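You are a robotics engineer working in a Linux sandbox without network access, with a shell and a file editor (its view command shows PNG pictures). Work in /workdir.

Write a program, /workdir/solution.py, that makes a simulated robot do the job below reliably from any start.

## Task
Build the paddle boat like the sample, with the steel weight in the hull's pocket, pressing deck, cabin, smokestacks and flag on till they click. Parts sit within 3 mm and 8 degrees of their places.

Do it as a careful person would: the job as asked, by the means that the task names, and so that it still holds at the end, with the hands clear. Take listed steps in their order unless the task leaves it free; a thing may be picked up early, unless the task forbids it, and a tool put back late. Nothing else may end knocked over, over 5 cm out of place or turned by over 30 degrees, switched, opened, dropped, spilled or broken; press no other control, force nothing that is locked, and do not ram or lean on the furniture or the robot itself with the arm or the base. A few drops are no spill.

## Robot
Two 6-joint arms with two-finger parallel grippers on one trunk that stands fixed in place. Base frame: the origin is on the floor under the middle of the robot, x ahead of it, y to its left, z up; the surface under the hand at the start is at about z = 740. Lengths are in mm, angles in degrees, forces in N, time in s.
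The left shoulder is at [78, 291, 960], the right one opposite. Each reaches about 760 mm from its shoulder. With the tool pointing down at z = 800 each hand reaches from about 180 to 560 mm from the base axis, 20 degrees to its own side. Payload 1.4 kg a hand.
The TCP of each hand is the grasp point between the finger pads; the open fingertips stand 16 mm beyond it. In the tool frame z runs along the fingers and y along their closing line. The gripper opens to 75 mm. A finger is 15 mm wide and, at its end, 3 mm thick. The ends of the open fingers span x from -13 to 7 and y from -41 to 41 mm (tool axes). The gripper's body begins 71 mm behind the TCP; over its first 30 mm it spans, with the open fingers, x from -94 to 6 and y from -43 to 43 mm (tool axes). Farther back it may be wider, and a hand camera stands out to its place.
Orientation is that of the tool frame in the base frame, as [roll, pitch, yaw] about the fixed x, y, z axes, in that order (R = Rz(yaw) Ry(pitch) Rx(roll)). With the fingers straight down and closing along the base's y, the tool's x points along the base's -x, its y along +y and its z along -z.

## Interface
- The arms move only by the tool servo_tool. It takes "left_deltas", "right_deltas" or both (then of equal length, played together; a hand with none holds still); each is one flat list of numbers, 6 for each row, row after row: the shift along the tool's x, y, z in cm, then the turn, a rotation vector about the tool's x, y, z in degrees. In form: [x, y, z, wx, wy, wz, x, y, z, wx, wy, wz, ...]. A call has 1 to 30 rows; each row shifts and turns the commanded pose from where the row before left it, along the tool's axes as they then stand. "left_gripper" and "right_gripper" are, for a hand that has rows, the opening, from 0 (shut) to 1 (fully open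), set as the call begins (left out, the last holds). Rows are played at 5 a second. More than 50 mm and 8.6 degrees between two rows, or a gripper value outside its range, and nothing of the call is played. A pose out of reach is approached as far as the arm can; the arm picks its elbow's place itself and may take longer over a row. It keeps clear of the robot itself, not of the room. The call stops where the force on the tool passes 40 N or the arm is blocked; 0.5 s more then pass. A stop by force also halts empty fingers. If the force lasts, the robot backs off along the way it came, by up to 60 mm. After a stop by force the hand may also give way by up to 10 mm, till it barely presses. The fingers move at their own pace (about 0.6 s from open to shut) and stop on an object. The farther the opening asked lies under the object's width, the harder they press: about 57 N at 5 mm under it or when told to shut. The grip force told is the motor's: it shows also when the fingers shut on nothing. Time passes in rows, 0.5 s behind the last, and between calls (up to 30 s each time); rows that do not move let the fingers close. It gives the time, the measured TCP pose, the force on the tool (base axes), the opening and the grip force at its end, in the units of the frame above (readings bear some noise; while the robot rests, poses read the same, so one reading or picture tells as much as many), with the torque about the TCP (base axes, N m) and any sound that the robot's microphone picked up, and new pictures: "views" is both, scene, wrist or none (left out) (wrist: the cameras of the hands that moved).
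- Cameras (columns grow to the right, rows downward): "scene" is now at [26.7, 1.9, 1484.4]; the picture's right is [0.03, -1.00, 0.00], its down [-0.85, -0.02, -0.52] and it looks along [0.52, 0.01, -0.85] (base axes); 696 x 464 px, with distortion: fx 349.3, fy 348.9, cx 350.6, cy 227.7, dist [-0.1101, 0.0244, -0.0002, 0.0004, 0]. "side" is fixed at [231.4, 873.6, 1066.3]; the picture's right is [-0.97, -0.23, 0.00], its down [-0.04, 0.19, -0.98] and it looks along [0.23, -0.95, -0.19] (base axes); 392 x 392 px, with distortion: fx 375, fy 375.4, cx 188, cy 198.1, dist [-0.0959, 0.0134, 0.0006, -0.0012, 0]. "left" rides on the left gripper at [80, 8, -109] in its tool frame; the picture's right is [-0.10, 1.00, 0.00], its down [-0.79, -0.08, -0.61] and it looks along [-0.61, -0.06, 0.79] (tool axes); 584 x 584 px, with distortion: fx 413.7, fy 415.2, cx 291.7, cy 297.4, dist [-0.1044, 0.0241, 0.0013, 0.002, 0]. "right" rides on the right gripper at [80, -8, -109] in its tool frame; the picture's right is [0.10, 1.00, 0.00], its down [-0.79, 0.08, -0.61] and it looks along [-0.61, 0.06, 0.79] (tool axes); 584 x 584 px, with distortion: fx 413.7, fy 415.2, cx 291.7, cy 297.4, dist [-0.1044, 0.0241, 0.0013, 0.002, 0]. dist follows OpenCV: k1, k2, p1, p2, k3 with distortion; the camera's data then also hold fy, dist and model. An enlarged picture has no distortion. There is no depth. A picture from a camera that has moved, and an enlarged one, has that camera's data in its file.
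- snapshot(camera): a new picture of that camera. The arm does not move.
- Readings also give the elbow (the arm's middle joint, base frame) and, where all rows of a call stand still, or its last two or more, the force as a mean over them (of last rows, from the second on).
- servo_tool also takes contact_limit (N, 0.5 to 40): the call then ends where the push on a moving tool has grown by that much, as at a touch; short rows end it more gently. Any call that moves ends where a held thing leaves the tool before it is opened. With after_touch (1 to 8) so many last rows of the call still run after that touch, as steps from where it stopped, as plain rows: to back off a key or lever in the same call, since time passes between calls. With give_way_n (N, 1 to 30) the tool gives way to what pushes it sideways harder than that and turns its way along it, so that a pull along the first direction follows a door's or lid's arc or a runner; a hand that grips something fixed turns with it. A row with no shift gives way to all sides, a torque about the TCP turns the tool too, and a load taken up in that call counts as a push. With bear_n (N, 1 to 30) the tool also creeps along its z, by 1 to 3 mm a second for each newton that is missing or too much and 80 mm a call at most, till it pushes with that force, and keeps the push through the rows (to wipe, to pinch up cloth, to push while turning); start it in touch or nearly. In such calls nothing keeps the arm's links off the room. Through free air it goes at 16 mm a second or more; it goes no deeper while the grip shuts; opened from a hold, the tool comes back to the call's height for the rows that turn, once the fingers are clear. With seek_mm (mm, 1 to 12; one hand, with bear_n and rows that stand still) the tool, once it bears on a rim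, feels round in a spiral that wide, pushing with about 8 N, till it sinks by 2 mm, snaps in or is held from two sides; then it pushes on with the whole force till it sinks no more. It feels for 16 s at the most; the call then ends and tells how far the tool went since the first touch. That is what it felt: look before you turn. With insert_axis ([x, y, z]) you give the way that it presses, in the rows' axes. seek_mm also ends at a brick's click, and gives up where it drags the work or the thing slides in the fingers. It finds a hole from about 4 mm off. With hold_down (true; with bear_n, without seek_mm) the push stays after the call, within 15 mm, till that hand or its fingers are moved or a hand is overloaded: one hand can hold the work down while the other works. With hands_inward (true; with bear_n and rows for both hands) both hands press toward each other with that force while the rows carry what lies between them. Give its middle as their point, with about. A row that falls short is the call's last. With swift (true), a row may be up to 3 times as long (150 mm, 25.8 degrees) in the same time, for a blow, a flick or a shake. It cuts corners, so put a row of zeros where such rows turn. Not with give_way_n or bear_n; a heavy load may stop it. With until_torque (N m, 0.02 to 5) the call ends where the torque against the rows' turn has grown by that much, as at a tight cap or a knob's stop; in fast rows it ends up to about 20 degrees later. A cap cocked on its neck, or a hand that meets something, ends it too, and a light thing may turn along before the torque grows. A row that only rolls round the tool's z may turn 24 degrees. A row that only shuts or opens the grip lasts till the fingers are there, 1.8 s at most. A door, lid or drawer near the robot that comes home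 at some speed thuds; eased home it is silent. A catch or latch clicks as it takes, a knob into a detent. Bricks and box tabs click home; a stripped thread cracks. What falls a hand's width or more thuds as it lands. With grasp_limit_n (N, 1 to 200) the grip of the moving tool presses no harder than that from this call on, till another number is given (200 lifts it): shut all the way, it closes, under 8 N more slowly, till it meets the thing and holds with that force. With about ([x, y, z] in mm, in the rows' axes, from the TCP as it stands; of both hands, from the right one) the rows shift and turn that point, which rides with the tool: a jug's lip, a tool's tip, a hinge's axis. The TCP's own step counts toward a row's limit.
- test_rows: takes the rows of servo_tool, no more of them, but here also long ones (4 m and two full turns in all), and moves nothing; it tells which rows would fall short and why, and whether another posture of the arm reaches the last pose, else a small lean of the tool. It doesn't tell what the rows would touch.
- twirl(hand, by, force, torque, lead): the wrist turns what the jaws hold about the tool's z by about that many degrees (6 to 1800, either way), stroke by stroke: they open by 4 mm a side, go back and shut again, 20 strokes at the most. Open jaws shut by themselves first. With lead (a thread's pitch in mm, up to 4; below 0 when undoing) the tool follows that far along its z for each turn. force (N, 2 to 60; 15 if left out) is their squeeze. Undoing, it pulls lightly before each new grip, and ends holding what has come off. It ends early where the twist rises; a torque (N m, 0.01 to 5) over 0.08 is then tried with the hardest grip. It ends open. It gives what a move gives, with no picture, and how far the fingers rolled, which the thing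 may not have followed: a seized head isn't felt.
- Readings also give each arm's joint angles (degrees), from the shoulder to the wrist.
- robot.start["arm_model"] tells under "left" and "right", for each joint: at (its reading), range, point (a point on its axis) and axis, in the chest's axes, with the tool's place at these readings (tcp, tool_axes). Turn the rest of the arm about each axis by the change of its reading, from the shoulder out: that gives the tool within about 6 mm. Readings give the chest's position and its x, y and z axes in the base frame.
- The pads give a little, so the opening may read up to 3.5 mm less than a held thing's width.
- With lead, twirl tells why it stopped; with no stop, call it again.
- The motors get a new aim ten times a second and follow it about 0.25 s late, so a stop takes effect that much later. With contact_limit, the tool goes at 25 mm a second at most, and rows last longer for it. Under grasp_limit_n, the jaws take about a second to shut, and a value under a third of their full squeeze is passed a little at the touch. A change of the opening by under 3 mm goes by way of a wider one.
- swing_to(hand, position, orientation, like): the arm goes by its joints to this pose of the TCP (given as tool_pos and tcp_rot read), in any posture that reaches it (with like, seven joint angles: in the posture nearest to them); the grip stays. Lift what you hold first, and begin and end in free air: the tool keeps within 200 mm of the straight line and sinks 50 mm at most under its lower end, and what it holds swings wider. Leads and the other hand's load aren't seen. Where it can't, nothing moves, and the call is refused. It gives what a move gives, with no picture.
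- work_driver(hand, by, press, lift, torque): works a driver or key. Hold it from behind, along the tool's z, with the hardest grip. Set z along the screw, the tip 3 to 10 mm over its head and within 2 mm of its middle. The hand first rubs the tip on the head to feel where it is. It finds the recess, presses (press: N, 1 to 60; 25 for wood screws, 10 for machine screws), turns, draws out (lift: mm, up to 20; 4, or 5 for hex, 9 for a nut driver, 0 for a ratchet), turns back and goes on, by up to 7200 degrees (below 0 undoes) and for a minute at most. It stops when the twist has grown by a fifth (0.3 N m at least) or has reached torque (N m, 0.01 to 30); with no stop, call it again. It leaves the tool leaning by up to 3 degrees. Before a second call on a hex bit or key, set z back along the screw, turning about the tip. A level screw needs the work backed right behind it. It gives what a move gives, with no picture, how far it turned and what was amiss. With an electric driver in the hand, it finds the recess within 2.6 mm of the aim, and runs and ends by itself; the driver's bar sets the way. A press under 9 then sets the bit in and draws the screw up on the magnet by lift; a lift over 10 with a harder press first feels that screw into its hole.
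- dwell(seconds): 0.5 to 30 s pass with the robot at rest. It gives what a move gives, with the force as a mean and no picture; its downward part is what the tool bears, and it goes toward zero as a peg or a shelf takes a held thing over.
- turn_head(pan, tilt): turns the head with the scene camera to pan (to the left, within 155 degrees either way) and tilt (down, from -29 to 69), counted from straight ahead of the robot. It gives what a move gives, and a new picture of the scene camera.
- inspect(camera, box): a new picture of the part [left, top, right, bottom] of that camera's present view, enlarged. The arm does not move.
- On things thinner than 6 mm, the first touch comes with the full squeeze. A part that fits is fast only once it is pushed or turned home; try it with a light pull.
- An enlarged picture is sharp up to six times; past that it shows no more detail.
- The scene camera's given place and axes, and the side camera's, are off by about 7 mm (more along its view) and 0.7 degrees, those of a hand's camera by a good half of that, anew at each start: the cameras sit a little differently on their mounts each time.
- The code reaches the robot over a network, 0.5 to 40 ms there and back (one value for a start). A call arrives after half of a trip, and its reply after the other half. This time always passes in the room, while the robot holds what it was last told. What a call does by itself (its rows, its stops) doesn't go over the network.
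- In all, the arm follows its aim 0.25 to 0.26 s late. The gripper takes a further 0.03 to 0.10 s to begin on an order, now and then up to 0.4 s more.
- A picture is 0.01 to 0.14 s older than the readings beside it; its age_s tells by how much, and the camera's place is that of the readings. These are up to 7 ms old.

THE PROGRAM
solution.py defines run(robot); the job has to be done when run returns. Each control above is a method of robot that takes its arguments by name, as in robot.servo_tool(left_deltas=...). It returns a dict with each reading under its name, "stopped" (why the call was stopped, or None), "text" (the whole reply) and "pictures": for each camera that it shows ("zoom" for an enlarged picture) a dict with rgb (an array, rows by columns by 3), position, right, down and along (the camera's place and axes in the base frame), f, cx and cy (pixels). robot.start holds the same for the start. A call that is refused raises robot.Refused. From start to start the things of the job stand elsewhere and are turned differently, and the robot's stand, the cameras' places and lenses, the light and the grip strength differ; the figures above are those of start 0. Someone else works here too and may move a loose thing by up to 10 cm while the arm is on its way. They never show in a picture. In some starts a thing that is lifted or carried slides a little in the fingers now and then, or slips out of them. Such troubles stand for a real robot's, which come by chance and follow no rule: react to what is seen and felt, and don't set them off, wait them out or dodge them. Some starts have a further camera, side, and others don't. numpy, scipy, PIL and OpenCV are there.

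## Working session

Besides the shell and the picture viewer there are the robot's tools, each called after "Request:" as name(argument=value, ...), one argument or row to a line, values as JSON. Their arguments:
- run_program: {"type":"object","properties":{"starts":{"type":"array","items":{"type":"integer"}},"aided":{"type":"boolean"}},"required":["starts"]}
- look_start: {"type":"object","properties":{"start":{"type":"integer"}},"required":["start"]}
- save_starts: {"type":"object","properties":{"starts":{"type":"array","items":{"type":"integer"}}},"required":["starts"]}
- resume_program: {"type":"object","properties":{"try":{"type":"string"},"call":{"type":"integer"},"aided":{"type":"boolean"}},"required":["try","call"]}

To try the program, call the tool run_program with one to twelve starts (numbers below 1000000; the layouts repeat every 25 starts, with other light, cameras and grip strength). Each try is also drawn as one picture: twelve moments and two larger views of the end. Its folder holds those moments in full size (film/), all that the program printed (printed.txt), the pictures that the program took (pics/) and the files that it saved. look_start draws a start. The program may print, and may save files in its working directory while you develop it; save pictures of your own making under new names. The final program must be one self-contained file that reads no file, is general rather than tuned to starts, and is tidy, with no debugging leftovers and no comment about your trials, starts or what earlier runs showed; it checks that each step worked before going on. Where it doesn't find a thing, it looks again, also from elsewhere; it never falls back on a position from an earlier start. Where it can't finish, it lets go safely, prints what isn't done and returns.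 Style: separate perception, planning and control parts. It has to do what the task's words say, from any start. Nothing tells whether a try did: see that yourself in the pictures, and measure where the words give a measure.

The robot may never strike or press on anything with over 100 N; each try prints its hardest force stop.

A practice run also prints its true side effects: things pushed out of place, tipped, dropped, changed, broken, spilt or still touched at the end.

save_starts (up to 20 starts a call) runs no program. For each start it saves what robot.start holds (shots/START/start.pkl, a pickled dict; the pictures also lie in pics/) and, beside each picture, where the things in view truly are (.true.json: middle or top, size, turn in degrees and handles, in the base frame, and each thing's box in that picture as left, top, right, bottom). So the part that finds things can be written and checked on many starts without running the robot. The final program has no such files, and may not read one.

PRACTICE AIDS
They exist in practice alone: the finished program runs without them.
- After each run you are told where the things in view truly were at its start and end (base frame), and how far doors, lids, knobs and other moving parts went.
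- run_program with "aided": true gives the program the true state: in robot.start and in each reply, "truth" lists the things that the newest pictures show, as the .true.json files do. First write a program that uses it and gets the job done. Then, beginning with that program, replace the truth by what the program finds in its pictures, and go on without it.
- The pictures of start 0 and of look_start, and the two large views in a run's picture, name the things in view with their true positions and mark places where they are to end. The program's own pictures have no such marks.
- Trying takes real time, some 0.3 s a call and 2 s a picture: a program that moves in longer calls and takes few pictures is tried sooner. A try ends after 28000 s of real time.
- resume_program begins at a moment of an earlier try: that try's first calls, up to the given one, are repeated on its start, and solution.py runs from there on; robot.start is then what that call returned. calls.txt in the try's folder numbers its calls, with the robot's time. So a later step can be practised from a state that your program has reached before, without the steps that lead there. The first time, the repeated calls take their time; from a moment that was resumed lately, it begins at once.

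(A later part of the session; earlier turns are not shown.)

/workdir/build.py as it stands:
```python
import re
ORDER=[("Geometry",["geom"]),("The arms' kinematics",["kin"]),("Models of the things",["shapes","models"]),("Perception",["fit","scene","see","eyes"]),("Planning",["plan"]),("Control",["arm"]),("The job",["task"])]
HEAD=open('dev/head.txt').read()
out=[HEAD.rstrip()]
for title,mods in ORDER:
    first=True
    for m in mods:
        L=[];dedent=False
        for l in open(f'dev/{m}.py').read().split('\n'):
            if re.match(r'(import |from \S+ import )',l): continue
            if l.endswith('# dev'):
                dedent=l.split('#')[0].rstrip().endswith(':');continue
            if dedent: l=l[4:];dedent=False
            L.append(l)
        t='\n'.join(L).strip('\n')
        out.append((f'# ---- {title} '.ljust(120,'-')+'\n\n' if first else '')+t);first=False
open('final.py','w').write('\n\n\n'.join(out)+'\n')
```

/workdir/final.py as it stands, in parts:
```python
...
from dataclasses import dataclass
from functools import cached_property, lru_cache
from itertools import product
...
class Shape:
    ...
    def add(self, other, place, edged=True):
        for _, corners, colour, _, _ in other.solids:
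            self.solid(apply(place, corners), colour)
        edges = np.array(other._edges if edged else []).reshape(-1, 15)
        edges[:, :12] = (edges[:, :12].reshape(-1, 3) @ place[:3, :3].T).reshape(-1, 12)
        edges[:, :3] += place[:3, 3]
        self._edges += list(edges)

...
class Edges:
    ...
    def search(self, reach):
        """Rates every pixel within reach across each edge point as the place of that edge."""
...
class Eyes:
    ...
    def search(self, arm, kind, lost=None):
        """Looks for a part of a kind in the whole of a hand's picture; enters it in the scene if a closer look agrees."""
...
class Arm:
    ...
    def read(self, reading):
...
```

```bash
cd /workdir; cat dev/arm.py
```

```text
from kin import *
import re
from devlog import *  # dev


STRETCHED = 30.0    # the elbow angle under which the arm gets hard to steer


class Setback(Exception):
    """A step did not go as planned."""


class Rig:
    """The robot's controls, its newest readings, and how many parts were heard to click on and not to pop off again."""

    def __init__(self, robot):
        self.robot, self.clicks, self.popped = robot, 0, False
        self.arms = {hand: Arm(self, hand, robot.start) for hand in HANDS}

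    def call(self, control, **arguments):
        try:
            reply = getattr(self.robot, control)(**arguments)
        except self.robot.Refused as refusal:
            raise Setback(f"{control} was refused: {refusal}")
        log_reply(control, reply)  # dev
        if "left_tool_pos" in reply:
            for arm in self.arms.values():
                arm.read(reply)
        words = re.findall("[a-z]+", reply["text"].lower())
        self.clicks += words.count("snap") + words.count("click") - words.count("pop")
        self.popped |= "pop" in words
        return reply


def read_pose(reading, hand):
    roll, pitch, yaw = reading[hand + "_tcp_rot"]
    return shift(*reading[hand + "_tool_pos"]) @ turn(2, yaw) @ turn(1, pitch) @ turn(0, roll)


class Arm:
    """Moves one soft arm by its joints. Poses are true ones in the hull's frame, once the arm has its model."""

    def __init__(self, rig, hand, reading):
        self.rig, self.hand = rig, hand
        self.model, self.bias = None, np.eye(4)
        self.q, self.slack = None, np.zeros(6)
        self.read(reading)
        self.command, self.adrift = self.q.copy(), True
        self.bands = {1: DEAD_BAND.copy(), -1: DEAD_BAND.copy()}
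        self.held, self.width = None, 0.0

    def read(self, reading):
        q = np.delete(reading[self.hand + "_joint angles"], 2)
        told, tool = read_pose(reading, self.hand), forward(self.hand, q)
        weights = np.array([0.16] * 3 + [0.85] * 3)    # the joints' noise over the pose's
        J = jacobian(self.hand, q, (0, 0, 0)) * weights[:, None]
        q = q + np.linalg.solve(J.T @ J + np.eye(6), J.T @ (offset(tool, told) * weights))
        if self.q is not None:
            self.slack = np.clip(self.slack + q - self.q, -BACKLASH, BACKLASH)
        self.q, self.opening = q, reading[self.hand + "_opening"]
        self.force = np.array(reading[self.hand + "_contact_force"])

    @property
    def angles(self):
        """The joints beyond their backlash."""
        return self.q - self.slack

    @property
    def holding(self):
        return self.held is not None and self.opening > self.width - 4.5

    @property
    def tool(self):
        return self.bias @ self.model.tool(self.angles)

    @property
    def eye(self):
        return (self.tool @ self.model.mount)[:3, 3]

    def joints(self, tool):
        """Joint angles for a tool pose. Rather than stretch the arm out, the tool leans outward a little."""
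        tool = inverse(self.bias) @ tool
        across = unit(np.cross(tool[:3, 3] - self.model.footing()[:3] @ np.r_[arm_root(self.hand), 1], [0, 0, 1]))
        for lean in np.arange(0.0, 12.0, 0.5):
            q = self.model.joints(frame(rotvec(np.radians(lean) * across) @ tool[:3, :3], tool[:3, 3]))
            if q[2] > STRETCHED and joint_margin(q) > -3.0:
                return q
        raise Setback("a pose is out of reach")

    def send(self, commands, opening=None, rest=1):
        """Plays joint commands as rows, and then rows that stand still."""
        rows, reached = [], []
        last = self.command
        for q in list(commands) + list(commands[-1:]) * rest:
            q = np.clip(q, JOINT_LOW - [0, 0, 6, 0, 0, 0], JOINT_HIGH)
            far, turned = gap(forward(self.hand, last), forward(self.hand, q))
            steps = np.linspace(last, q, 2 + int(max(far / 42.0, turned / 7.8)))
            for a, b in zip(steps, steps[1:]):
                rows.append(untwist(inverse(forward(self.hand, a)) @ forward(self.hand, b)) * [0.1, 0.1, 0.1, 1, 1, 1])
                reached.append(b)
            last = q
        for k in range(0, len(rows), 30):
            arguments = {self.hand + "_deltas": np.ravel(rows[k:k + 30]).tolist()}
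            if opening is not None:
                arguments[self.hand + "_gripper"] = float(np.clip(opening / 75.0, 0, 1))
            reply = self.rig.call("servo_tool", **arguments)
            self.command = reached[k:k + 30][-1]
            if reply["stopped"] or "out of reach" in reply["text"]:
                self.command, self.adrift = self.q.copy(), True
                if "left the tool" in reply["text"]:
                    self.width = np.inf
                raise Setback(reply["stopped"] or "a row was out of reach")

    def anchor(self):
        """In free air: makes the robot's commanded pose, which rows only ever shift, the one that is kept here."""
        M = forward(self.hand, self.command)
        angles = np.degrees([np.arctan2(M[2, 1], M[2, 2]), -np.arcsin(M[2, 0]), np.arctan2(M[1, 0], M[0, 0])])
        self.rig.call("swing_to", hand=self.hand, position=M[:3, 3].tolist(), orientation=angles.tolist(),
                      like=np.insert(self.command, 2, 0.0).tolist())
        self.adrift = False

    def lead(self, directions):
        """What friction takes from the command of joints that turn these ways."""
        return np.where(directions > 0, self.bands[1], self.bands[-1]) * directions

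    def follow(self, legs, pace=35.0, opening=None, rest=1):
        """Goes along legs, each a list of joint angles, easing in and out of each; pace is in mm a row."""
        commands, last, directions = [], self.angles, np.zeros(6)
        for leg in legs:
            way = np.array([last] + list(leg))
            tools = [forward(self.hand, q) for q in way]
            lengths = [max(*np.array(gap(a, b)) / [pace, min(6.5, pace / 3.0)], 1e-6) for a, b in zip(tools, tools[1:])]
            along = np.r_[0, np.cumsum(np.maximum(lengths, np.abs(np.diff(way, axis=0)).max(1) / 7.0))]
            count = int(np.ceil(along[-1] + 1.2 * min(along[-1], 1.0)))
            speeds = np.minimum(1.0, 0.35 * np.minimum(np.arange(count) + 1, count - np.arange(count)))
            for s in np.cumsum(speeds) / speeds.sum() * along[-1]:
                q = np.array([np.interp(s, along, column) for column in way.T])
                moving = (np.abs(q - last) > 0.04) | ((directions == 0) & (np.abs(way[-1] - way[0]) > 0.08))
                directions = np.where(moving, np.sign(q - last), directions)
                commands.append(q + BACKLASH * directions + self.lead(directions))
                last = q
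        start = self.q
        self.send(commands, opening, rest)
        self.note_friction(np.where(np.abs(self.q - start) > 0.3, directions, 0))

    def note_friction(self, directions):
        lag = (self.command - self.q) * directions
        for way, band in self.bands.items():
            usual = (directions == way) & (np.abs(lag - band) < 0.5)
            band[usual] += 0.25 * (lag - band)[usual]

    def straight(self, start, goal):
        """Joint angles along the straight line between two tool poses."""
        count = 1 + int(max(np.array(gap(start, goal)) / [10.0, 4.0]))
        return [self.joints(blend(start, goal, t)) for t in np.linspace(0, 1, count + 1)[1:]]

    def line(self, goal, pace=10.0, tolerance=None):
        """Goes straight to a tool pose; with a tolerance, it then works off what friction left."""
        self.follow([self.straight(self.tool, goal)], pace)
        if tolerance is not None:
            self.settle(lambda: (self.miss(goal), self.jacobian((0, 0, 0))), (1, 1, 0.7, 0.4, 0.4, 0.4), tolerance, 6)

    def miss(self, goal, point=(0, 0, 0)):
        """What is left to a goal: the shift of a point in the tool's frame, and the turn; in the hull's axes."""
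        return offset(self.tool, goal, point)

    def jacobian(self, point):
        return np.kron(np.eye(2), self.model.footing()[:3, :3]) @ jacobian(self.hand, self.q, point)

    def aim(self, goal, point, hover):
        """What would be left to a goal once the shoulder alone had brought a point to its height, and its Jacobian.

        In place of the height it tells how far the point is from hovering that much over the goal."""
        J, miss = self.jacobian(point), self.miss(goal, point)
        sinking = np.outer(J[:, 1], np.eye(6)[2]) / J[2, 1]
        sinking[2, 2] = 0.0
        return miss - sinking @ miss + hover * np.eye(6)[2], J - sinking @ J

    def settle(self, left, weights, tolerance, tries=10):
        """Nudges the joints through their friction till what is left, a miss and its Jacobian, is small."""
        driven = np.ones(6, bool)
        for _ in range(tries):
            step = best_nudge(*left(), np.asarray(weights, float), tolerance)
            log("    nudge", left()[0], self.command - self.q)  # dev
            if step is None:
                return
            directions = np.sign(step)
            step += np.abs(directions) * (BACKLASH * directions - self.slack)
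            band = np.abs(self.lead(directions))
            lag = directions * np.clip((self.command - self.q) * directions, 0.75 * band, 2.0 * band)
            idle, driven = np.where(driven, self.eased(), self.command), directions != 0
            before = self.q  # dev
            self.send([np.where(driven, self.q + lag + step, idle)])
            log("    nudged", np.round(step * 100), np.round((self.q - before) * 100))  # dev

    def eased(self):
        """Commands that leave the joints where they are, well inside their friction."""
        return self.q + 0.3 * (self.command - self.q)

    def sink(self, depth, point):
        """Lowers a point by the shoulder alone, which keeps a truer line than all joints together."""
        start, target = self.eased(), self.eased()
        start[1] = max(self.command[1], self.q[1] + 0.7 * self.bands[1][1])
        target[1] = max(self.command[1], self.q[1] + self.bands[1][1]) - depth / self.jacobian(point)[2, 1]
        self.send(list(np.linspace(start, target, 2 + int(depth / 2.5))))

    def feel_down(self):
        """Lowers the tool till something stops it."""
        for _ in range(25):
            height = self.tool[2, 3]
            self.follow([self.straight(self.tool, shift(z=-8.0) @ self.tool)], 4.0)
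            if self.tool[2, 3] > height - 4.0:
                return

    def beyond(self, force, point):
        """What the commands need on top for a point of the tool to push with a force, in the hull's axes."""
        return push_offset(self.hand, self.q, point, self.model.footing()[:3, :3].T @ np.asarray(force, float))

    def shove(self, forces, point):
        """Adds one force after the other to what a point that rests on something pushes with."""
        stops = [self.command] + [self.command + self.beyond(force, point) for force in forces]
        self.send([a + min(t, 1.0) * (b - a) for a, b in zip(stops, stops[1:]) for t in (0.35, 0.7, 1.05, 1.4)])

    def rub(self, force, point):
        """Pushes a point that rests on something sideways, with a force that goes round twice."""
        phases = np.linspace(0, 1, 17)[1:]
        sizes = force * np.minimum(0.5 + 0.6 * phases, 6.0 * (1 - phases))
        sides = np.c_[sizes * np.cos(4 * np.pi * phases), sizes * np.sin(4 * np.pi * phases), 0 * phases]
        self.send([self.command + self.beyond(side, point) for side in sides])

    def push(self, force, point, goal, pace=2.5):
        """Makes a point of the tool push with a force once it is at a goal nearby; pace is in degrees a row."""
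        target = self.joints(goal) + self.slack + self.beyond(force, point)
        self.send(list(np.linspace(self.command, target, 2 + int(np.abs(target - self.command).max() / pace))[1:]))

    def grip(self, opening):
        self.send([self.command], opening, rest=0)


JOINT_SETS = [[j for j in range(6) if mask >> j & 1] for mask in range(1, 64)]


def best_nudge(miss, J, weights, tolerance):
    """The small step of a few joints that is expected to leave the least of a miss, given that each joint moves jerkily.

    None if the miss is within the tolerance, or if little of it can be taken away."""
    miss, J = miss * weights, J * weights[:, None]
    jerk = (np.array([0.09, 0.12, 0.28, 0.08, 0.1, 0.1]) * np.linalg.norm(J, axis=0)) ** 2
    least, best = np.inf, None
    for joints in JOINT_SETS:
        step = np.zeros(6)
        step[joints] = np.linalg.solve(J[:, joints].T @ J[:, joints] + 0.05 * np.eye(len(joints)), J[:, joints].T @ miss)
        left = ((miss - J @ step) ** 2).sum() + jerk[joints].sum() + 0.02 * ((J * step) ** 2).sum()
        if left < least:
            least, best = left, step
    return best if np.linalg.norm(miss) > tolerance and np.linalg.norm(J @ best) > 0.5 * tolerance else None
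```

Request:
run_program(
  starts=[351,353,354,355,356,357,358,359,361,362,363,364],
  aided=false,
)

```text
start 351: the program ran to its end; ended at 63 s after 28 calls; force stops 0; side effects: none; picture: runs/061_start351/film.png
truly, at the start (base frame, mm): steel weight middle [377.0, 96.0, 753.0], turned 144.0 degrees; paddle wheel axle middle [674.0, -35.0, 758.0], turned -7.0 degrees; orange life ring middle [459.0, -395.0, 757.0], turned 172.0 degrees; white deck middle [595.0, 136.0, 764.0], turned -93.0 degrees; yellow cabin middle [669.0, 171.0, 756.0], turned -80.0 degrees; red smokestack middle [419.0, -117.0, 765.0], turned 36.0 degrees; red smokestack middle [422.0, -294.0, 765.0], turned -95.0 degrees; green flag middle [365.0, -217.0, 763.0], turned -41.0 degrees; red pennant middle [420.0, 408.0, 782.0], turned -90.0 degrees; red pennant middle [420.0, 345.0, 782.0], turned -90.0 degrees; purple pail middle [422.0, 482.0, 766.0], turned -90.0 degrees; yellow hopper middle [490.0, 348.0, 773.0], turned -90.0 degrees; green sieve middle [482.0, 443.0, 760.0], turned -90.0 degrees; white catch pan middle [430.0, 555.0, 760.0], turned -2.0 degrees; sample mill middle [593.0, 389.0, 878.0], turned -90.0 degrees; sample boat middle [595.0, -343.0, 793.0], turned -90.0 degrees
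truly, at the end (base frame, mm): steel weight middle [377.0, 96.0, 753.0], turned 144.0 degrees; paddle wheel axle middle [674.0, -35.0, 758.0], turned -7.0 degrees; orange life ring middle [459.0, -395.0, 757.0], turned 172.0 degrees; white deck middle [595.0, 136.0, 764.0], turned -93.0 degrees; yellow cabin middle [669.0, 171.0, 756.0], turned -80.0 degrees; red smokestack middle [419.0, -117.0, 765.0], turned 36.0 degrees; red smokestack middle [422.0, -294.0, 765.0], turned -95.0 degrees; green flag middle [365.0, -217.0, 763.0], turned -41.0 degrees; red pennant middle [420.0, 345.0, 782.0], turned -90.0 degrees; red pennant middle [420.0, 408.0, 782.0], turned -90.0 degrees; yellow hopper middle [490.0, 348.0, 773.0], turned -90.0 degrees; sample mill middle [593.0, 389.0, 878.0], turned -90.0 degrees
Stopped: name 'partial' is not defined.
Not done: steel weight, paddle wheel axle, deck, life ring, cabin, smokestack, smokestack, flag.

start 353: the program ran to its end; ended at 60 s after 27 calls; force stops 0; side effects: none; picture: runs/061_start353/film.png
truly, at the start (base frame, mm): steel weight middle [354.0, -148.0, 757.0], turned 38.0 degrees; paddle wheel axle middle [449.0, 219.0, 770.0], turned 89.0 degrees; orange life ring middle [321.0, -305.0, 745.0], turned -32.0 degrees; white deck middle [603.0, 6.0, 762.0], turned 77.0 degrees; yellow cabin middle [349.0, 226.0, 768.0], turned 169.0 degrees; red smokestack middle [473.0, 27.0, 765.0], turned 60.0 degrees; red smokestack middle [422.0, -450.0, 765.0], turned -42.0 degrees; green flag middle [389.0, -238.0, 775.0], turned -7.0 degrees; red pennant middle [370.0, 345.0, 782.0], turned -90.0 degrees; red pennant middle [370.0, 408.0, 782.0], turned -90.0 degrees; yellow hopper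 middle [440.0, 348.0, 773.0], turned -90.0 degrees; purple pail middle [372.0, 482.0, 766.0], turned -90.0 degrees; green sieve middle [432.0, 443.0, 760.0], turned -90.0 degrees; sample mill middle [543.0, 389.0, 878.0], turned -90.0 degrees; white catch pan middle [380.0, 555.0, 760.0], turned -2.0 degrees; sample boat middle [545.0, -343.0, 793.0], turned -90.0 degrees
truly, at the end (base frame, mm): steel weight middle [354.0, -148.0, 757.0], turned 38.0 degrees; paddle wheel axle middle [449.0, 219.0, 770.0], turned 89.0 degrees; orange life ring middle [321.0, -305.0, 745.0], turned -32.0 degrees; white deck middle [603.0, 6.0, 762.0], turned 77.0 degrees; yellow cabin middle [349.0, 226.0, 768.0], turned 169.0 degrees; red smokestack middle [473.0, 27.0, 765.0], turned 60.0 degrees; red smokestack middle [422.0, -450.0, 765.0], turned -42.0 degrees; green flag middle [389.0, -238.0, 775.0], turned -7.0 degrees; red pennant middle [370.0, 345.0, 782.0], turned -90.0 degrees; sample mill middle [543.0, 389.0, 878.0], turned -90.0 degrees; red pennant middle [370.0, 408.0, 782.0], turned -90.0 degrees; yellow hopper middle [440.0, 348.0, 773.0], turned -90.0 degrees; purple pail middle [372.0, 482.0, 766.0], turned -90.0 degrees
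Stopped: name 'partial' is not defined.
Not done: steel weight, paddle wheel axle, deck, life ring, cabin, smokestack, smokestack, flag.

start 354: the program ran to its end; ended at 62 s after 28 calls; force stops 0; side effects: none; picture: runs/061_start354/film.png
truly, at the start (base frame, mm): steel weight middle [464.0, 35.0, 757.0], turned -87.0 degrees; paddle wheel axle middle [481.0, 318.0, 770.0], turned -140.0 degrees; orange life ring middle [648.0, 38.0, 757.0], turned -43.0 degrees; white deck middle [678.0, 233.0, 764.0], turned 105.0 degrees; yellow cabin middle [451.0, 214.0, 768.0], turned 41.0 degrees; red smokestack middle [448.0, -216.0, 765.0], turned 132.0 degrees; red smokestack middle [514.0, -267.0, 765.0], turned -155.0 degrees; green flag middle [496.0, -204.0, 775.0], turned -48.0 degrees; blue hull middle [575.0, 56.0, 766.0], turned -90.0 degrees; boat work board middle [568.0, 50.0, 750.0], turned -90.0 degrees; sample boat middle [645.0, -193.0, 793.0], turned -90.0 degrees; red pennant middle [470.0, 495.0, 782.0], turned -90.0 degrees
truly, at the end (base frame, mm): steel weight middle [464.0, 35.0, 757.0], turned -87.0 degrees; paddle wheel axle middle [481.0, 318.0, 770.0], turned -140.0 degrees; orange life ring middle [648.0, 38.0, 757.0], turned -43.0 degrees; white deck middle [678.0, 233.0, 764.0], turned 105.0 degrees; yellow cabin middle [451.0, 214.0, 768.0], turned 41.0 degrees; red smokestack middle [448.0, -216.0, 765.0], turned 132.0 degrees; red smokestack middle [514.0, -267.0, 765.0], turned -155.0 degrees; green flag middle [496.0, -204.0, 775.0], turned -48.0 degrees
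Stopped: name 'partial' is not defined.
Not done: steel weight, paddle wheel axle, deck, life ring, cabin, smokestack, smokestack, flag.

start 355: the program ran to its end; ended at 62 s after 27 calls; force stops 0; side effects: none; picture: runs/061_start355/film.png
truly, at the start (base frame, mm): steel weight middle [383.0, 78.0, 757.0], turned -111.0 degrees; paddle wheel axle middle [455.0, 319.0, 769.0], turned -118.0 degrees; orange life ring middle [344.0, -87.0, 757.0], turned 146.0 degrees; white deck middle [551.0, 151.0, 764.0], turned 108.0 degrees; yellow cabin middle [571.0, -1.0, 768.0], turned -4.0 degrees; red smokestack middle [373.0, 17.0, 765.0], turned 120.0 degrees; red smokestack middle [456.0, -311.0, 765.0], turned 64.0 degrees; green flag middle [334.0, -210.0, 775.0], turned -174.0 degrees; red pennant middle [370.0, 395.0, 782.0], turned -90.0 degrees; red pennant middle [370.0, 458.0, 782.0], turned -90.0 degrees; purple pail middle [372.0, 532.0, 766.0], turned -90.0 degrees; yellow hopper middle [440.0, 398.0, 773.0], turned -90.0 degrees; green sieve middle [432.0, 493.0, 760.0], turned -90.0 degrees; sample mill middle [543.0, 439.0, 878.0], turned -90.0 degrees; white catch pan middle [380.0, 605.0, 760.0], turned -2.0 degrees; sample boat middle [545.0, -293.0, 793.0], turned -90.0 degrees
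truly, at the end (base frame, mm): steel weight middle [383.0, 78.0, 757.0], turned -111.0 degrees; paddle wheel axle middle [455.0, 319.0, 769.0], turned -118.0 degrees; orange life ring middle [344.0, -87.0, 757.0], turned 146.0 degrees; white deck middle [551.0, 151.0, 764.0], turned 108.0 degrees; yellow cabin middle [571.0, -1.0, 768.0], turned -4.0 degrees; red smokestack middle [373.0, 17.0, 765.0], turned 120.0 degrees; red smokestack middle [456.0, -311.0, 765.0], turned 64.0 degrees; green flag middle [334.0, -210.0, 775.0], turned -174.0 degrees; red pennant middle [370.0, 395.0, 782.0], turned -90.0 degrees; yellow hopper middle [440.0, 398.0, 773.0], turned -90.0 degrees; sample mill middle [543.0, 439.0, 878.0], turned -90.0 degrees; red pennant middle [370.0, 458.0, 782.0], turned -90.0 degrees
Stopped: name 'partial' is not defined.
Not done: steel weight, paddle wheel axle, deck, life ring, cabin, smokestack, smokestack, flag.

start 356: the program ran to its end; ended at 61 s after 27 calls; force stops 0; side effects: none; picture: runs/061_start356/film.png
truly, at the start (base frame, mm): steel weight middle [384.0, 196.0, 757.0], turned -21.0 degrees; paddle wheel axle middle [309.0, 313.0, 770.0], turned -17.0 degrees; orange life ring middle [335.0, -225.0, 757.0], turned 157.0 degrees; white deck middle [495.0, 236.0, 764.0], turned -93.0 degrees; yellow cabin middle [506.0, 55.0, 768.0], turned 102.0 degrees; red smokestack middle [505.0, 129.0, 765.0], turned 134.0 degrees; red smokestack middle [265.0, 162.0, 753.0], turned 35.0 degrees; green flag middle [321.0, -337.0, 775.0], turned -147.0 degrees; blue hull middle [425.0, 6.0, 766.0], turned -90.0 degrees; boat work board middle [418.0, 0.0, 750.0], turned -90.0 degrees; sample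 boat middle [495.0, -243.0, 793.0], turned -90.0 degrees; yellow hopper middle [390.0, 448.0, 773.0], turned -90.0 degrees; red pennant middle [320.0, 445.0, 782.0], turned -90.0 degrees; sample mill middle [493.0, 489.0, 878.0], turned -90.0 degrees; red pennant middle [320.0, 508.0, 782.0], turned -90.0 degrees; green sieve middle [382.0, 543.0, 760.0], turned -90.0 degrees
truly, at the end (base frame, mm): steel weight middle [384.0, 196.0, 757.0], turned -21.0 degrees; paddle wheel axle middle [309.0, 313.0, 770.0], turned -17.0 degrees; orange life ring middle [335.0, -225.0, 757.0], turned 157.0 degrees; white deck middle [495.0, 236.0, 764.0], turned -93.0 degrees; yellow cabin middle [506.0, 55.0, 768.0], turned 102.0 degrees; red smokestack middle [505.0, 129.0, 765.0], turned 134.0 degrees; red smokestack middle [265.0, 162.0, 753.0], turned 35.0 degrees; green flag middle [321.0, -337.0, 775.0], turned -147.0 degrees; sample mill middle [493.0, 489.0, 878.0], turned -90.0 degrees; red pennant middle [320.0, 445.0, 782.0], turned -90.0 degrees; yellow hopper middle [390.0, 448.0, 773.0], turned -90.0 degrees; sample boat middle [495.0, -243.0, 793.0], turned -90.0 degrees
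Stopped: name 'partial' is not defined.
Not done: steel weight, paddle wheel axle, deck, life ring, cabin, smokestack, smokestack, flag.

start 357: the program ran to its end; ended at 59 s after 26 calls; force stops 0; side effects: none; picture: runs/061_start357/film.png
truly, at the start (base frame, mm): steel weight middle [364.0, -68.0, 745.0], turned -71.0 degrees; paddle wheel axle middle [482.0, 217.0, 771.0], turned 47.0 degrees; orange life ring middle [435.0, -164.0, 757.0], turned 68.0 degrees; white deck middle [595.0, 136.0, 764.0], turned -93.0 degrees; yellow cabin middle [503.0, 51.0, 768.0], turned -49.0 degrees; red smokestack middle [413.0, -359.0, 765.0], turned -163.0 degrees; red smokestack middle [431.0, 42.0, 765.0], turned -122.0 degrees; green flag middle [396.0, -245.0, 775.0], turned 103.0 degrees; red pennant middle [420.0, 408.0, 782.0], turned -90.0 degrees; purple pail middle [422.0, 482.0, 766.0], turned -90.0 degrees; red pennant middle [420.0, 345.0, 782.0], turned -90.0 degrees; white catch pan middle [430.0, 555.0, 760.0], turned -2.0 degrees; green sieve middle [482.0, 443.0, 760.0], turned -90.0 degrees; blue hull middle [525.0, -94.0, 766.0], turned -90.0 degrees; boat work board middle [518.0, -100.0, 750.0], turned -90.0 degrees; yellow hopper middle [490.0, 348.0, 773.0], turned -90.0 degrees
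truly, at the end (base frame, mm): steel weight middle [364.0, -68.0, 745.0], turned -71.0 degrees; paddle wheel axle middle [482.0, 217.0, 771.0], turned 47.0 degrees; orange life ring middle [435.0, -164.0, 757.0], turned 68.0 degrees; white deck middle [595.0, 136.0, 764.0], turned -93.0 degrees; yellow cabin middle [503.0, 51.0, 768.0], turned -49.0 degrees; red smokestack middle [413.0, -359.0, 765.0], turned -163.0 degrees; red smokestack middle [431.0, 42.0, 765.0], turned -122.0 degrees; green flag middle [396.0, -245.0, 775.0], turned 103.0 degrees; red pennant middle [420.0, 345.0, 782.0], turned -90.0 degrees; red pennant middle [420.0, 408.0, 782.0], turned -90.0 degrees; yellow hopper middle [490.0, 348.0, 773.0], turned -90.0 degrees
Stopped: name 'partial' is not defined.
Not done: steel weight, paddle wheel axle, deck, life ring, cabin, smokestack, smokestack, flag.

start 358: the program ran to its end; ended at 66 s after 28 calls; force stops 0; side effects: none; picture: runs/061_start358/film.png
truly, at the start (base frame, mm): steel weight middle [460.0, 27.0, 757.0], turned -175.0 degrees; paddle wheel axle middle [421.0, 378.0, 770.0], turned -69.0 degrees; orange life ring middle [610.0, 56.0, 757.0], turned 174.0 degrees; white deck middle [457.0, 247.0, 764.0], turned -116.0 degrees; yellow cabin middle [598.0, 153.0, 768.0], turned 80.0 degrees; red smokestack middle [510.0, -206.0, 765.0], turned -130.0 degrees; red smokestack middle [473.0, -52.0, 765.0], turned -45.0 degrees; green flag middle [432.0, -281.0, 775.0], turned -167.0 degrees; blue hull middle [525.0, 56.0, 766.0], turned -90.0 degrees; boat work board middle [518.0, 50.0, 750.0], turned -90.0 degrees; red pennant middle [420.0, 495.0, 782.0], turned -90.0 degrees; yellow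 hopper middle [490.0, 498.0, 773.0], turned -90.0 degrees; sample boat middle [595.0, -193.0, 793.0], turned -90.0 degrees; red pennant middle [420.0, 558.0, 782.0], turned -90.0 degrees; sample mill middle [593.0, 539.0, 878.0], turned -90.0 degrees
truly, at the end (base frame, mm): steel weight middle [460.0, 27.0, 757.0], turned -175.0 degrees; paddle wheel axle middle [421.0, 378.0, 770.0], turned -69.0 degrees; orange life ring middle [610.0, 56.0, 757.0], turned 174.0 degrees; white deck middle [457.0, 247.0, 764.0], turned -116.0 degrees; yellow cabin middle [598.0, 153.0, 768.0], turned 80.0 degrees; red smokestack middle [510.0, -206.0, 765.0], turned -130.0 degrees; red smokestack middle [473.0, -52.0, 765.0], turned -45.0 degrees; green flag middle [432.0, -281.0, 775.0], turned -167.0 degrees
Stopped: name 'partial' is not defined.
Not done: steel weight, paddle wheel axle, deck, life ring, cabin, smokestack, smokestack, flag.

start 359: the program ran to its end; ended at 59 s after 27 calls; force stops 0; side effects: none; picture: runs/061_start359/film.png
truly, at the start (base frame, mm): steel weight middle [594.0, -15.0, 757.0], turned -51.0 degrees; paddle wheel axle middle [511.0, 351.0, 770.0], turned 87.0 degrees; orange life ring middle [353.0, -262.0, 757.0], turned 28.0 degrees; white deck middle [577.0, 227.0, 764.0], turned -118.0 degrees; yellow cabin middle [371.0, 343.0, 768.0], turned 76.0 degrees; red smokestack middle [458.0, 201.0, 765.0], turned -56.0 degrees; red smokestack middle [353.0, 35.0, 765.0], turned 66.0 degrees; green flag middle [439.0, -220.0, 775.0], turned -7.0 degrees; blue hull middle [475.0, 6.0, 766.0], turned -90.0 degrees; boat work board middle [468.0, 0.0, 750.0], turned -90.0 degrees; sample boat middle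 [545.0, -243.0, 793.0], turned -90.0 degrees; red pennant middle [370.0, 445.0, 782.0], turned -90.0 degrees; yellow hopper middle [440.0, 448.0, 773.0], turned -90.0 degrees; red pennant middle [370.0, 508.0, 782.0], turned -90.0 degrees; sample mill middle [543.0, 489.0, 878.0], turned -90.0 degrees
truly, at the end (base frame, mm): steel weight middle [594.0, -15.0, 757.0], turned -51.0 degrees; paddle wheel axle middle [511.0, 351.0, 770.0], turned 87.0 degrees; orange life ring middle [353.0, -262.0, 757.0], turned 28.0 degrees; white deck middle [577.0, 227.0, 764.0], turned -118.0 degrees; yellow cabin middle [371.0, 343.0, 768.0], turned 76.0 degrees; red smokestack middle [458.0, 201.0, 765.0], turned -56.0 degrees; red smokestack middle [353.0, 35.0, 765.0], turned 66.0 degrees; green flag middle [439.0, -220.0, 775.0], turned -7.0 degrees; red pennant middle [370.0, 445.0, 782.0], turned -90.0 degrees; yellow hopper middle [440.0, 448.0, 773.0], turned -90.0 degrees
Stopped: name 'partial' is not defined.
Not done: steel weight, paddle wheel axle, deck, life ring, cabin, smokestack, smokestack, flag.

start 361: the program ran to its end; ended at 67 s after 28 calls; force stops 0; side effects: none; picture: runs/061_start361/film.png
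truly, at the start (base frame, mm): steel weight middle [371.0, 95.0, 752.0], turned 46.0 degrees; paddle wheel axle middle [623.0, 25.0, 765.0], turned -103.0 degrees; orange life ring middle [463.0, -109.0, 757.0], turned -9.0 degrees; white deck middle [595.0, 149.0, 764.0], turned 78.0 degrees; yellow cabin middle [457.0, 166.0, 768.0], turned -130.0 degrees; red smokestack middle [422.0, 0.0, 765.0], turned 53.0 degrees; red smokestack middle [507.0, -302.0, 765.0], turned -121.0 degrees; green flag middle [514.0, -387.0, 775.0], turned -17.0 degrees; boat work board middle [518.0, -50.0, 750.0], turned -90.0 degrees; blue hull middle [525.0, -44.0, 766.0], turned -90.0 degrees; sample boat middle [595.0, -293.0, 793.0], turned -90.0 degrees; red pennant middle [420.0, 395.0, 782.0], turned -90.0 degrees; yellow hopper middle [490.0, 398.0, 773.0], turned -90.0 degrees; red pennant middle [420.0, 458.0, 782.0], turned -90.0 degrees
truly, at the end (base frame, mm): steel weight middle [371.0, 95.0, 752.0], turned 46.0 degrees; paddle wheel axle middle [623.0, 25.0, 765.0], turned -103.0 degrees; orange life ring middle [463.0, -109.0, 757.0], turned -9.0 degrees; white deck middle [595.0, 149.0, 764.0], turned 78.0 degrees; yellow cabin middle [457.0, 166.0, 768.0], turned -130.0 degrees; red smokestack middle [422.0, 0.0, 765.0], turned 53.0 degrees; red smokestack middle [507.0, -302.0, 765.0], turned -121.0 degrees; green flag middle [514.0, -387.0, 775.0], turned -17.0 degrees; red pennant middle [420.0, 395.0, 782.0], turned -90.0 degrees
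Stopped: name 'partial' is not defined.
Not done: steel weight, paddle wheel axle, deck, life ring, cabin, smokestack, smokestack, flag.

start 362: the program ran to its end; ended at 67 s after 28 calls; force stops 0; side effects: none; picture: runs/061_start362/film.png
truly, at the start (base frame, mm): steel weight middle [424.0, 325.0, 752.0], turned -166.0 degrees; paddle wheel axle middle [595.0, 370.0, 770.0], turned -118.0 degrees; orange life ring middle [426.0, -24.0, 751.0], turned 138.0 degrees; white deck middle [702.0, 294.0, 762.0], turned -85.0 degrees; yellow cabin middle [459.0, 60.0, 768.0], turned 102.0 degrees; red smokestack middle [516.0, 106.0, 765.0], turned 71.0 degrees; red smokestack middle [513.0, -300.0, 765.0], turned -16.0 degrees; green flag middle [558.0, -283.0, 775.0], turned 174.0 degrees; red pennant middle [470.0, 495.0, 782.0], turned -90.0 degrees; red pennant middle [470.0, 558.0, 782.0], turned -90.0 degrees; purple pail middle [472.0, 632.0, 766.0], turned -90.0 degrees; yellow hopper middle [540.0, 498.0, 773.0], turned -90.0 degrees; green sieve middle [532.0, 593.0, 760.0], turned -90.0 degrees; white catch pan middle [480.0, 705.0, 760.0], turned -2.0 degrees; sample mill middle [643.0, 539.0, 878.0], turned -90.0 degrees; boat work board middle [568.0, 50.0, 750.0], turned -90.0 degrees
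truly, at the end (base frame, mm): steel weight middle [424.0, 325.0, 752.0], turned -166.0 degrees; paddle wheel axle middle [595.0, 370.0, 770.0], turned -118.0 degrees; orange life ring middle [426.0, -24.0, 751.0], turned 138.0 degrees; white deck middle [702.0, 294.0, 762.0], turned -85.0 degrees; yellow cabin middle [459.0, 60.0, 768.0], turned 102.0 degrees; red smokestack middle [516.0, 106.0, 765.0], turned 71.0 degrees; red smokestack middle [513.0, -300.0, 765.0], turned -16.0 degrees; green flag middle [558.0, -283.0, 775.0], turned 174.0 degrees
Stopped: name 'partial' is not defined.
Not done: steel weight, paddle wheel axle, deck, life ring, cabin, smokestack, smokestack, flag.

start 363: the program ran to its end; ended at 60 s after 25 calls; force stops 0; side effects: none; picture: runs/061_start363/film.png
truly, at the start (base frame, mm): steel weight middle [515.0, -70.0, 745.0], turned 43.0 degrees; paddle wheel axle middle [699.0, -81.0, 770.0], turned 31.0 degrees; orange life ring middle [190.0, -546.0, 757.0], turned 0.0 degrees; white deck middle [668.0, -303.0, 764.0], turned 19.0 degrees; yellow cabin middle [446.0, -196.0, 768.0], turned -3.0 degrees; red smokestack middle [175.0, -460.0, 765.0], turned -74.0 degrees; red smokestack middle [361.0, -303.0, 765.0], turned -111.0 degrees; green flag middle [241.0, -388.0, 775.0], turned 89.0 degrees; blue hull middle [482.0, -331.0, 766.0], turned -135.0 degrees; boat work board middle [472.0, -331.0, 750.0], turned -135.0 degrees; sample boat middle [355.0, -557.0, 793.0], turned -135.0 degrees
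truly, at the end (base frame, mm): steel weight middle [515.0, -70.0, 745.0], turned 43.0 degrees; paddle wheel axle middle [699.0, -81.0, 770.0], turned 31.0 degrees; orange life ring middle [190.0, -546.0, 757.0], turned 0.0 degrees; white deck middle [668.0, -303.0, 764.0], turned 19.0 degrees; yellow cabin middle [446.0, -196.0, 768.0], turned -3.0 degrees; red smokestack middle [175.0, -460.0, 765.0], turned -74.0 degrees; red smokestack middle [361.0, -303.0, 765.0], turned -111.0 degrees; green flag middle [241.0, -388.0, 775.0], turned 89.0 degrees
Stopped: name 'partial' is not defined.
Not done: steel weight, paddle wheel axle, deck, life ring, cabin, smokestack, smokestack, flag.

start 364: the program ran to its end; ended at 70 s after 28 calls; force stops 0; side effects: none; picture: runs/061_start364/film.png
truly, at the start (base frame, mm): steel weight middle [416.0, 166.0, 757.0], turned 32.0 degrees; paddle wheel axle middle [643.0, 93.0, 765.0], turned 88.0 degrees; orange life ring middle [438.0, 16.0, 757.0], turned -117.0 degrees; white deck middle [599.0, 235.0, 764.0], turned -31.0 degrees; yellow cabin middle [392.0, 280.0, 768.0], turned 85.0 degrees; red smokestack middle [420.0, 87.0, 765.0], turned -84.0 degrees; red smokestack middle [459.0, -51.0, 765.0], turned -33.0 degrees; green flag middle [441.0, -295.0, 775.0], turned -152.0 degrees; boat work board middle [518.0, 50.0, 750.0], turned -90.0 degrees; blue hull middle [525.0, 56.0, 766.0], turned -90.0 degrees; sample boat middle [595.0, -193.0, 793.0], turned -90.0 degrees; red pennant middle [420.0, 495.0, 782.0], turned -90.0 degrees
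truly, at the end (base frame, mm): steel weight middle [416.0, 166.0, 757.0], turned 32.0 degrees; paddle wheel axle middle [643.0, 93.0, 765.0], turned 88.0 degrees; orange life ring middle [438.0, 16.0, 757.0], turned -117.0 degrees; white deck middle [599.0, 235.0, 764.0], turned -31.0 degrees; yellow cabin middle [392.0, 280.0, 768.0], turned 85.0 degrees; red smokestack middle [420.0, 87.0, 765.0], turned -84.0 degrees; red smokestack middle [459.0, -51.0, 765.0], turned -33.0 degrees; green flag middle [441.0, -295.0, 775.0], turned -152.0 degrees
Stopped: name 'partial' is not defined.
Not done: steel weight, paddle wheel axle, deck, life ring, cabin, smokestack, smokestack, flag.
```

```bash
cd /workdir; sed -i 's/^from functools import cached_property, lru_cache$/from functools import cached_property, lru_cache, partial/' dev/head.txt; cat dev/head.txt | tail -14
cat > lint.py <<'E'
import ast,builtins,symtable,sys,collections,re
src=open(sys.argv[1]).read()
top=symtable.symtable(src,'f','exec')
defined={s.get_name() for s in top.get_symbols() if s.is_assigned() or s.is_imported() or s.is_namespace()}
used=set()
def walk(t):
    for s in t.get_symbols():
        if s.is_referenced() and (t is top or s.is_global()):
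            used.add(s.get_name())
            if s.get_name() not in defined and not hasattr(builtins,s.get_name()): print('UNDEFINED',s.get_name(),t.get_name(),t.get_lineno())
        if t is not top and t.get_type()=='function' and s.is_local() and not s.is_referenced() and s.get_name() not in('_','self','.0'):
            def inner(tt,n): return any((n in [x.get_name() for x in c.get_symbols() if x.is_free()]) or inner(c,n) for c in tt.get_children())
            if not inner(t,s.get_name()): print('unused local',s.get_name(),t.get_name(),t.get_lineno())
    for c in t.get_children(): walk(c)
walk(top)
print('unused globals',sorted(defined-used))
tree=ast.parse(src)
cnt=collections.Counter()
for n in tree.body:
    if isinstance(n,(ast.FunctionDef,ast.ClassDef)): cnt[n.name]+=1
    elif isinstance(n,ast.Assign):
        for t in n.targets:
            for x in ast.walk(t):
                if isinstance(x,ast.Name) and isinstance(x.ctx,ast.Store): cnt[x.id]+=1
print('defined twice',[k for k,v in cnt.items() if v>1])
attrs={n.attr for n in ast.walk(tree) if isinstance(n,ast.Attribute) and isinstance(n.ctx,ast.Load)}
for c in tree.body:
    if isinstance(c,ast.ClassDef):
        for f in c.body:
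            if isinstance(f,ast.FunctionDef) and not f.name.startswith('__') and f.name not in attrs: print('unused method',c.name,f.name)
st={n.attr for n in ast.walk(tree) if isinstance(n,ast.Attribute) and isinstance(n.ctx,ast.Store)}
print('attrs never read',st-attrs)
print('long lines',[(i+1,len(l)) for i,l in enumerate(src.split('\n')) if len(l)>135])
print([l for l in src.split('\n') if re.search(r'\blog\(|# dev|open\(|pickle|truth|imwrite',l)])
E
python build.py; python lint.py final.py
```

```text
The head camera finds the hull and the loose parts by fitting shape models to its picture. The hands' cameras then tell
where the soft arms truly are. Each part is grasped, lined up over its fit by sight, lowered, pressed till it clicks if
it is one that does, and checked once it has been let go. Lengths are in mm, angles in degrees and forces in N.
"""
import re
from contextlib import suppress
from copy import copy
from dataclasses import dataclass
from functools import cached_property, lru_cache, partial
from itertools import product

import cv2
import numpy as np
from scipy.spatial import ConvexHull
unused local links arm_balls 202
unused local low slab 307
unused local high slab 307
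unused local radius disc 359
unused local corners weight_shape 487
unused local side finger_shape 572
unused local axis turns 594
unused local second both 649
unused local limit align 929
unused local without bodies 1073
unused local cube arms_body 1089
unused local foot propped 1129
unused local stride overlap 1217
unused local strength edge_guesses 1279
unused local facing edge_guesses 1279
unused local view best_fit 1425
unused local matched hand_bodies 1532
unused local matches fit_mount 1560
unused local place grips 1704
unused local pose grips 1704
unused local opening gripper_balls 1763
unused local inner gripper_balls 1763
unused local outer gripper_balls 1763
unused local arms __init__ 1786
unused local without __init__ 1786
unused local raised route 1839
unused local back route 1839
unused local level route 1839
unused local up route 1839
unused local arm hand_costs 1868
unused local hand true_costs 1999
unused local costs least_through 2074
unused local wanted set_aside 2100
unused local pace follow 2298
unused local s follow 2298
unused local point shove 2388
unused local point rub 2393
unused local spot look_at 2518
unused local space look_at 2518
unused globals ['finger_shape', 'mask', 'run']
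defined twice []
attrs never read {'force'}
long lines [(975, 136), (1485, 137), (2066, 139), (2490, 139), (2502, 136)]
['        shades = np.log(top + 20)', '        """Takes a fitted camera as the truth of where the hand is."""', '        """Takes a sighting as the truth about a part and the hand, if it is good enough."""']
```

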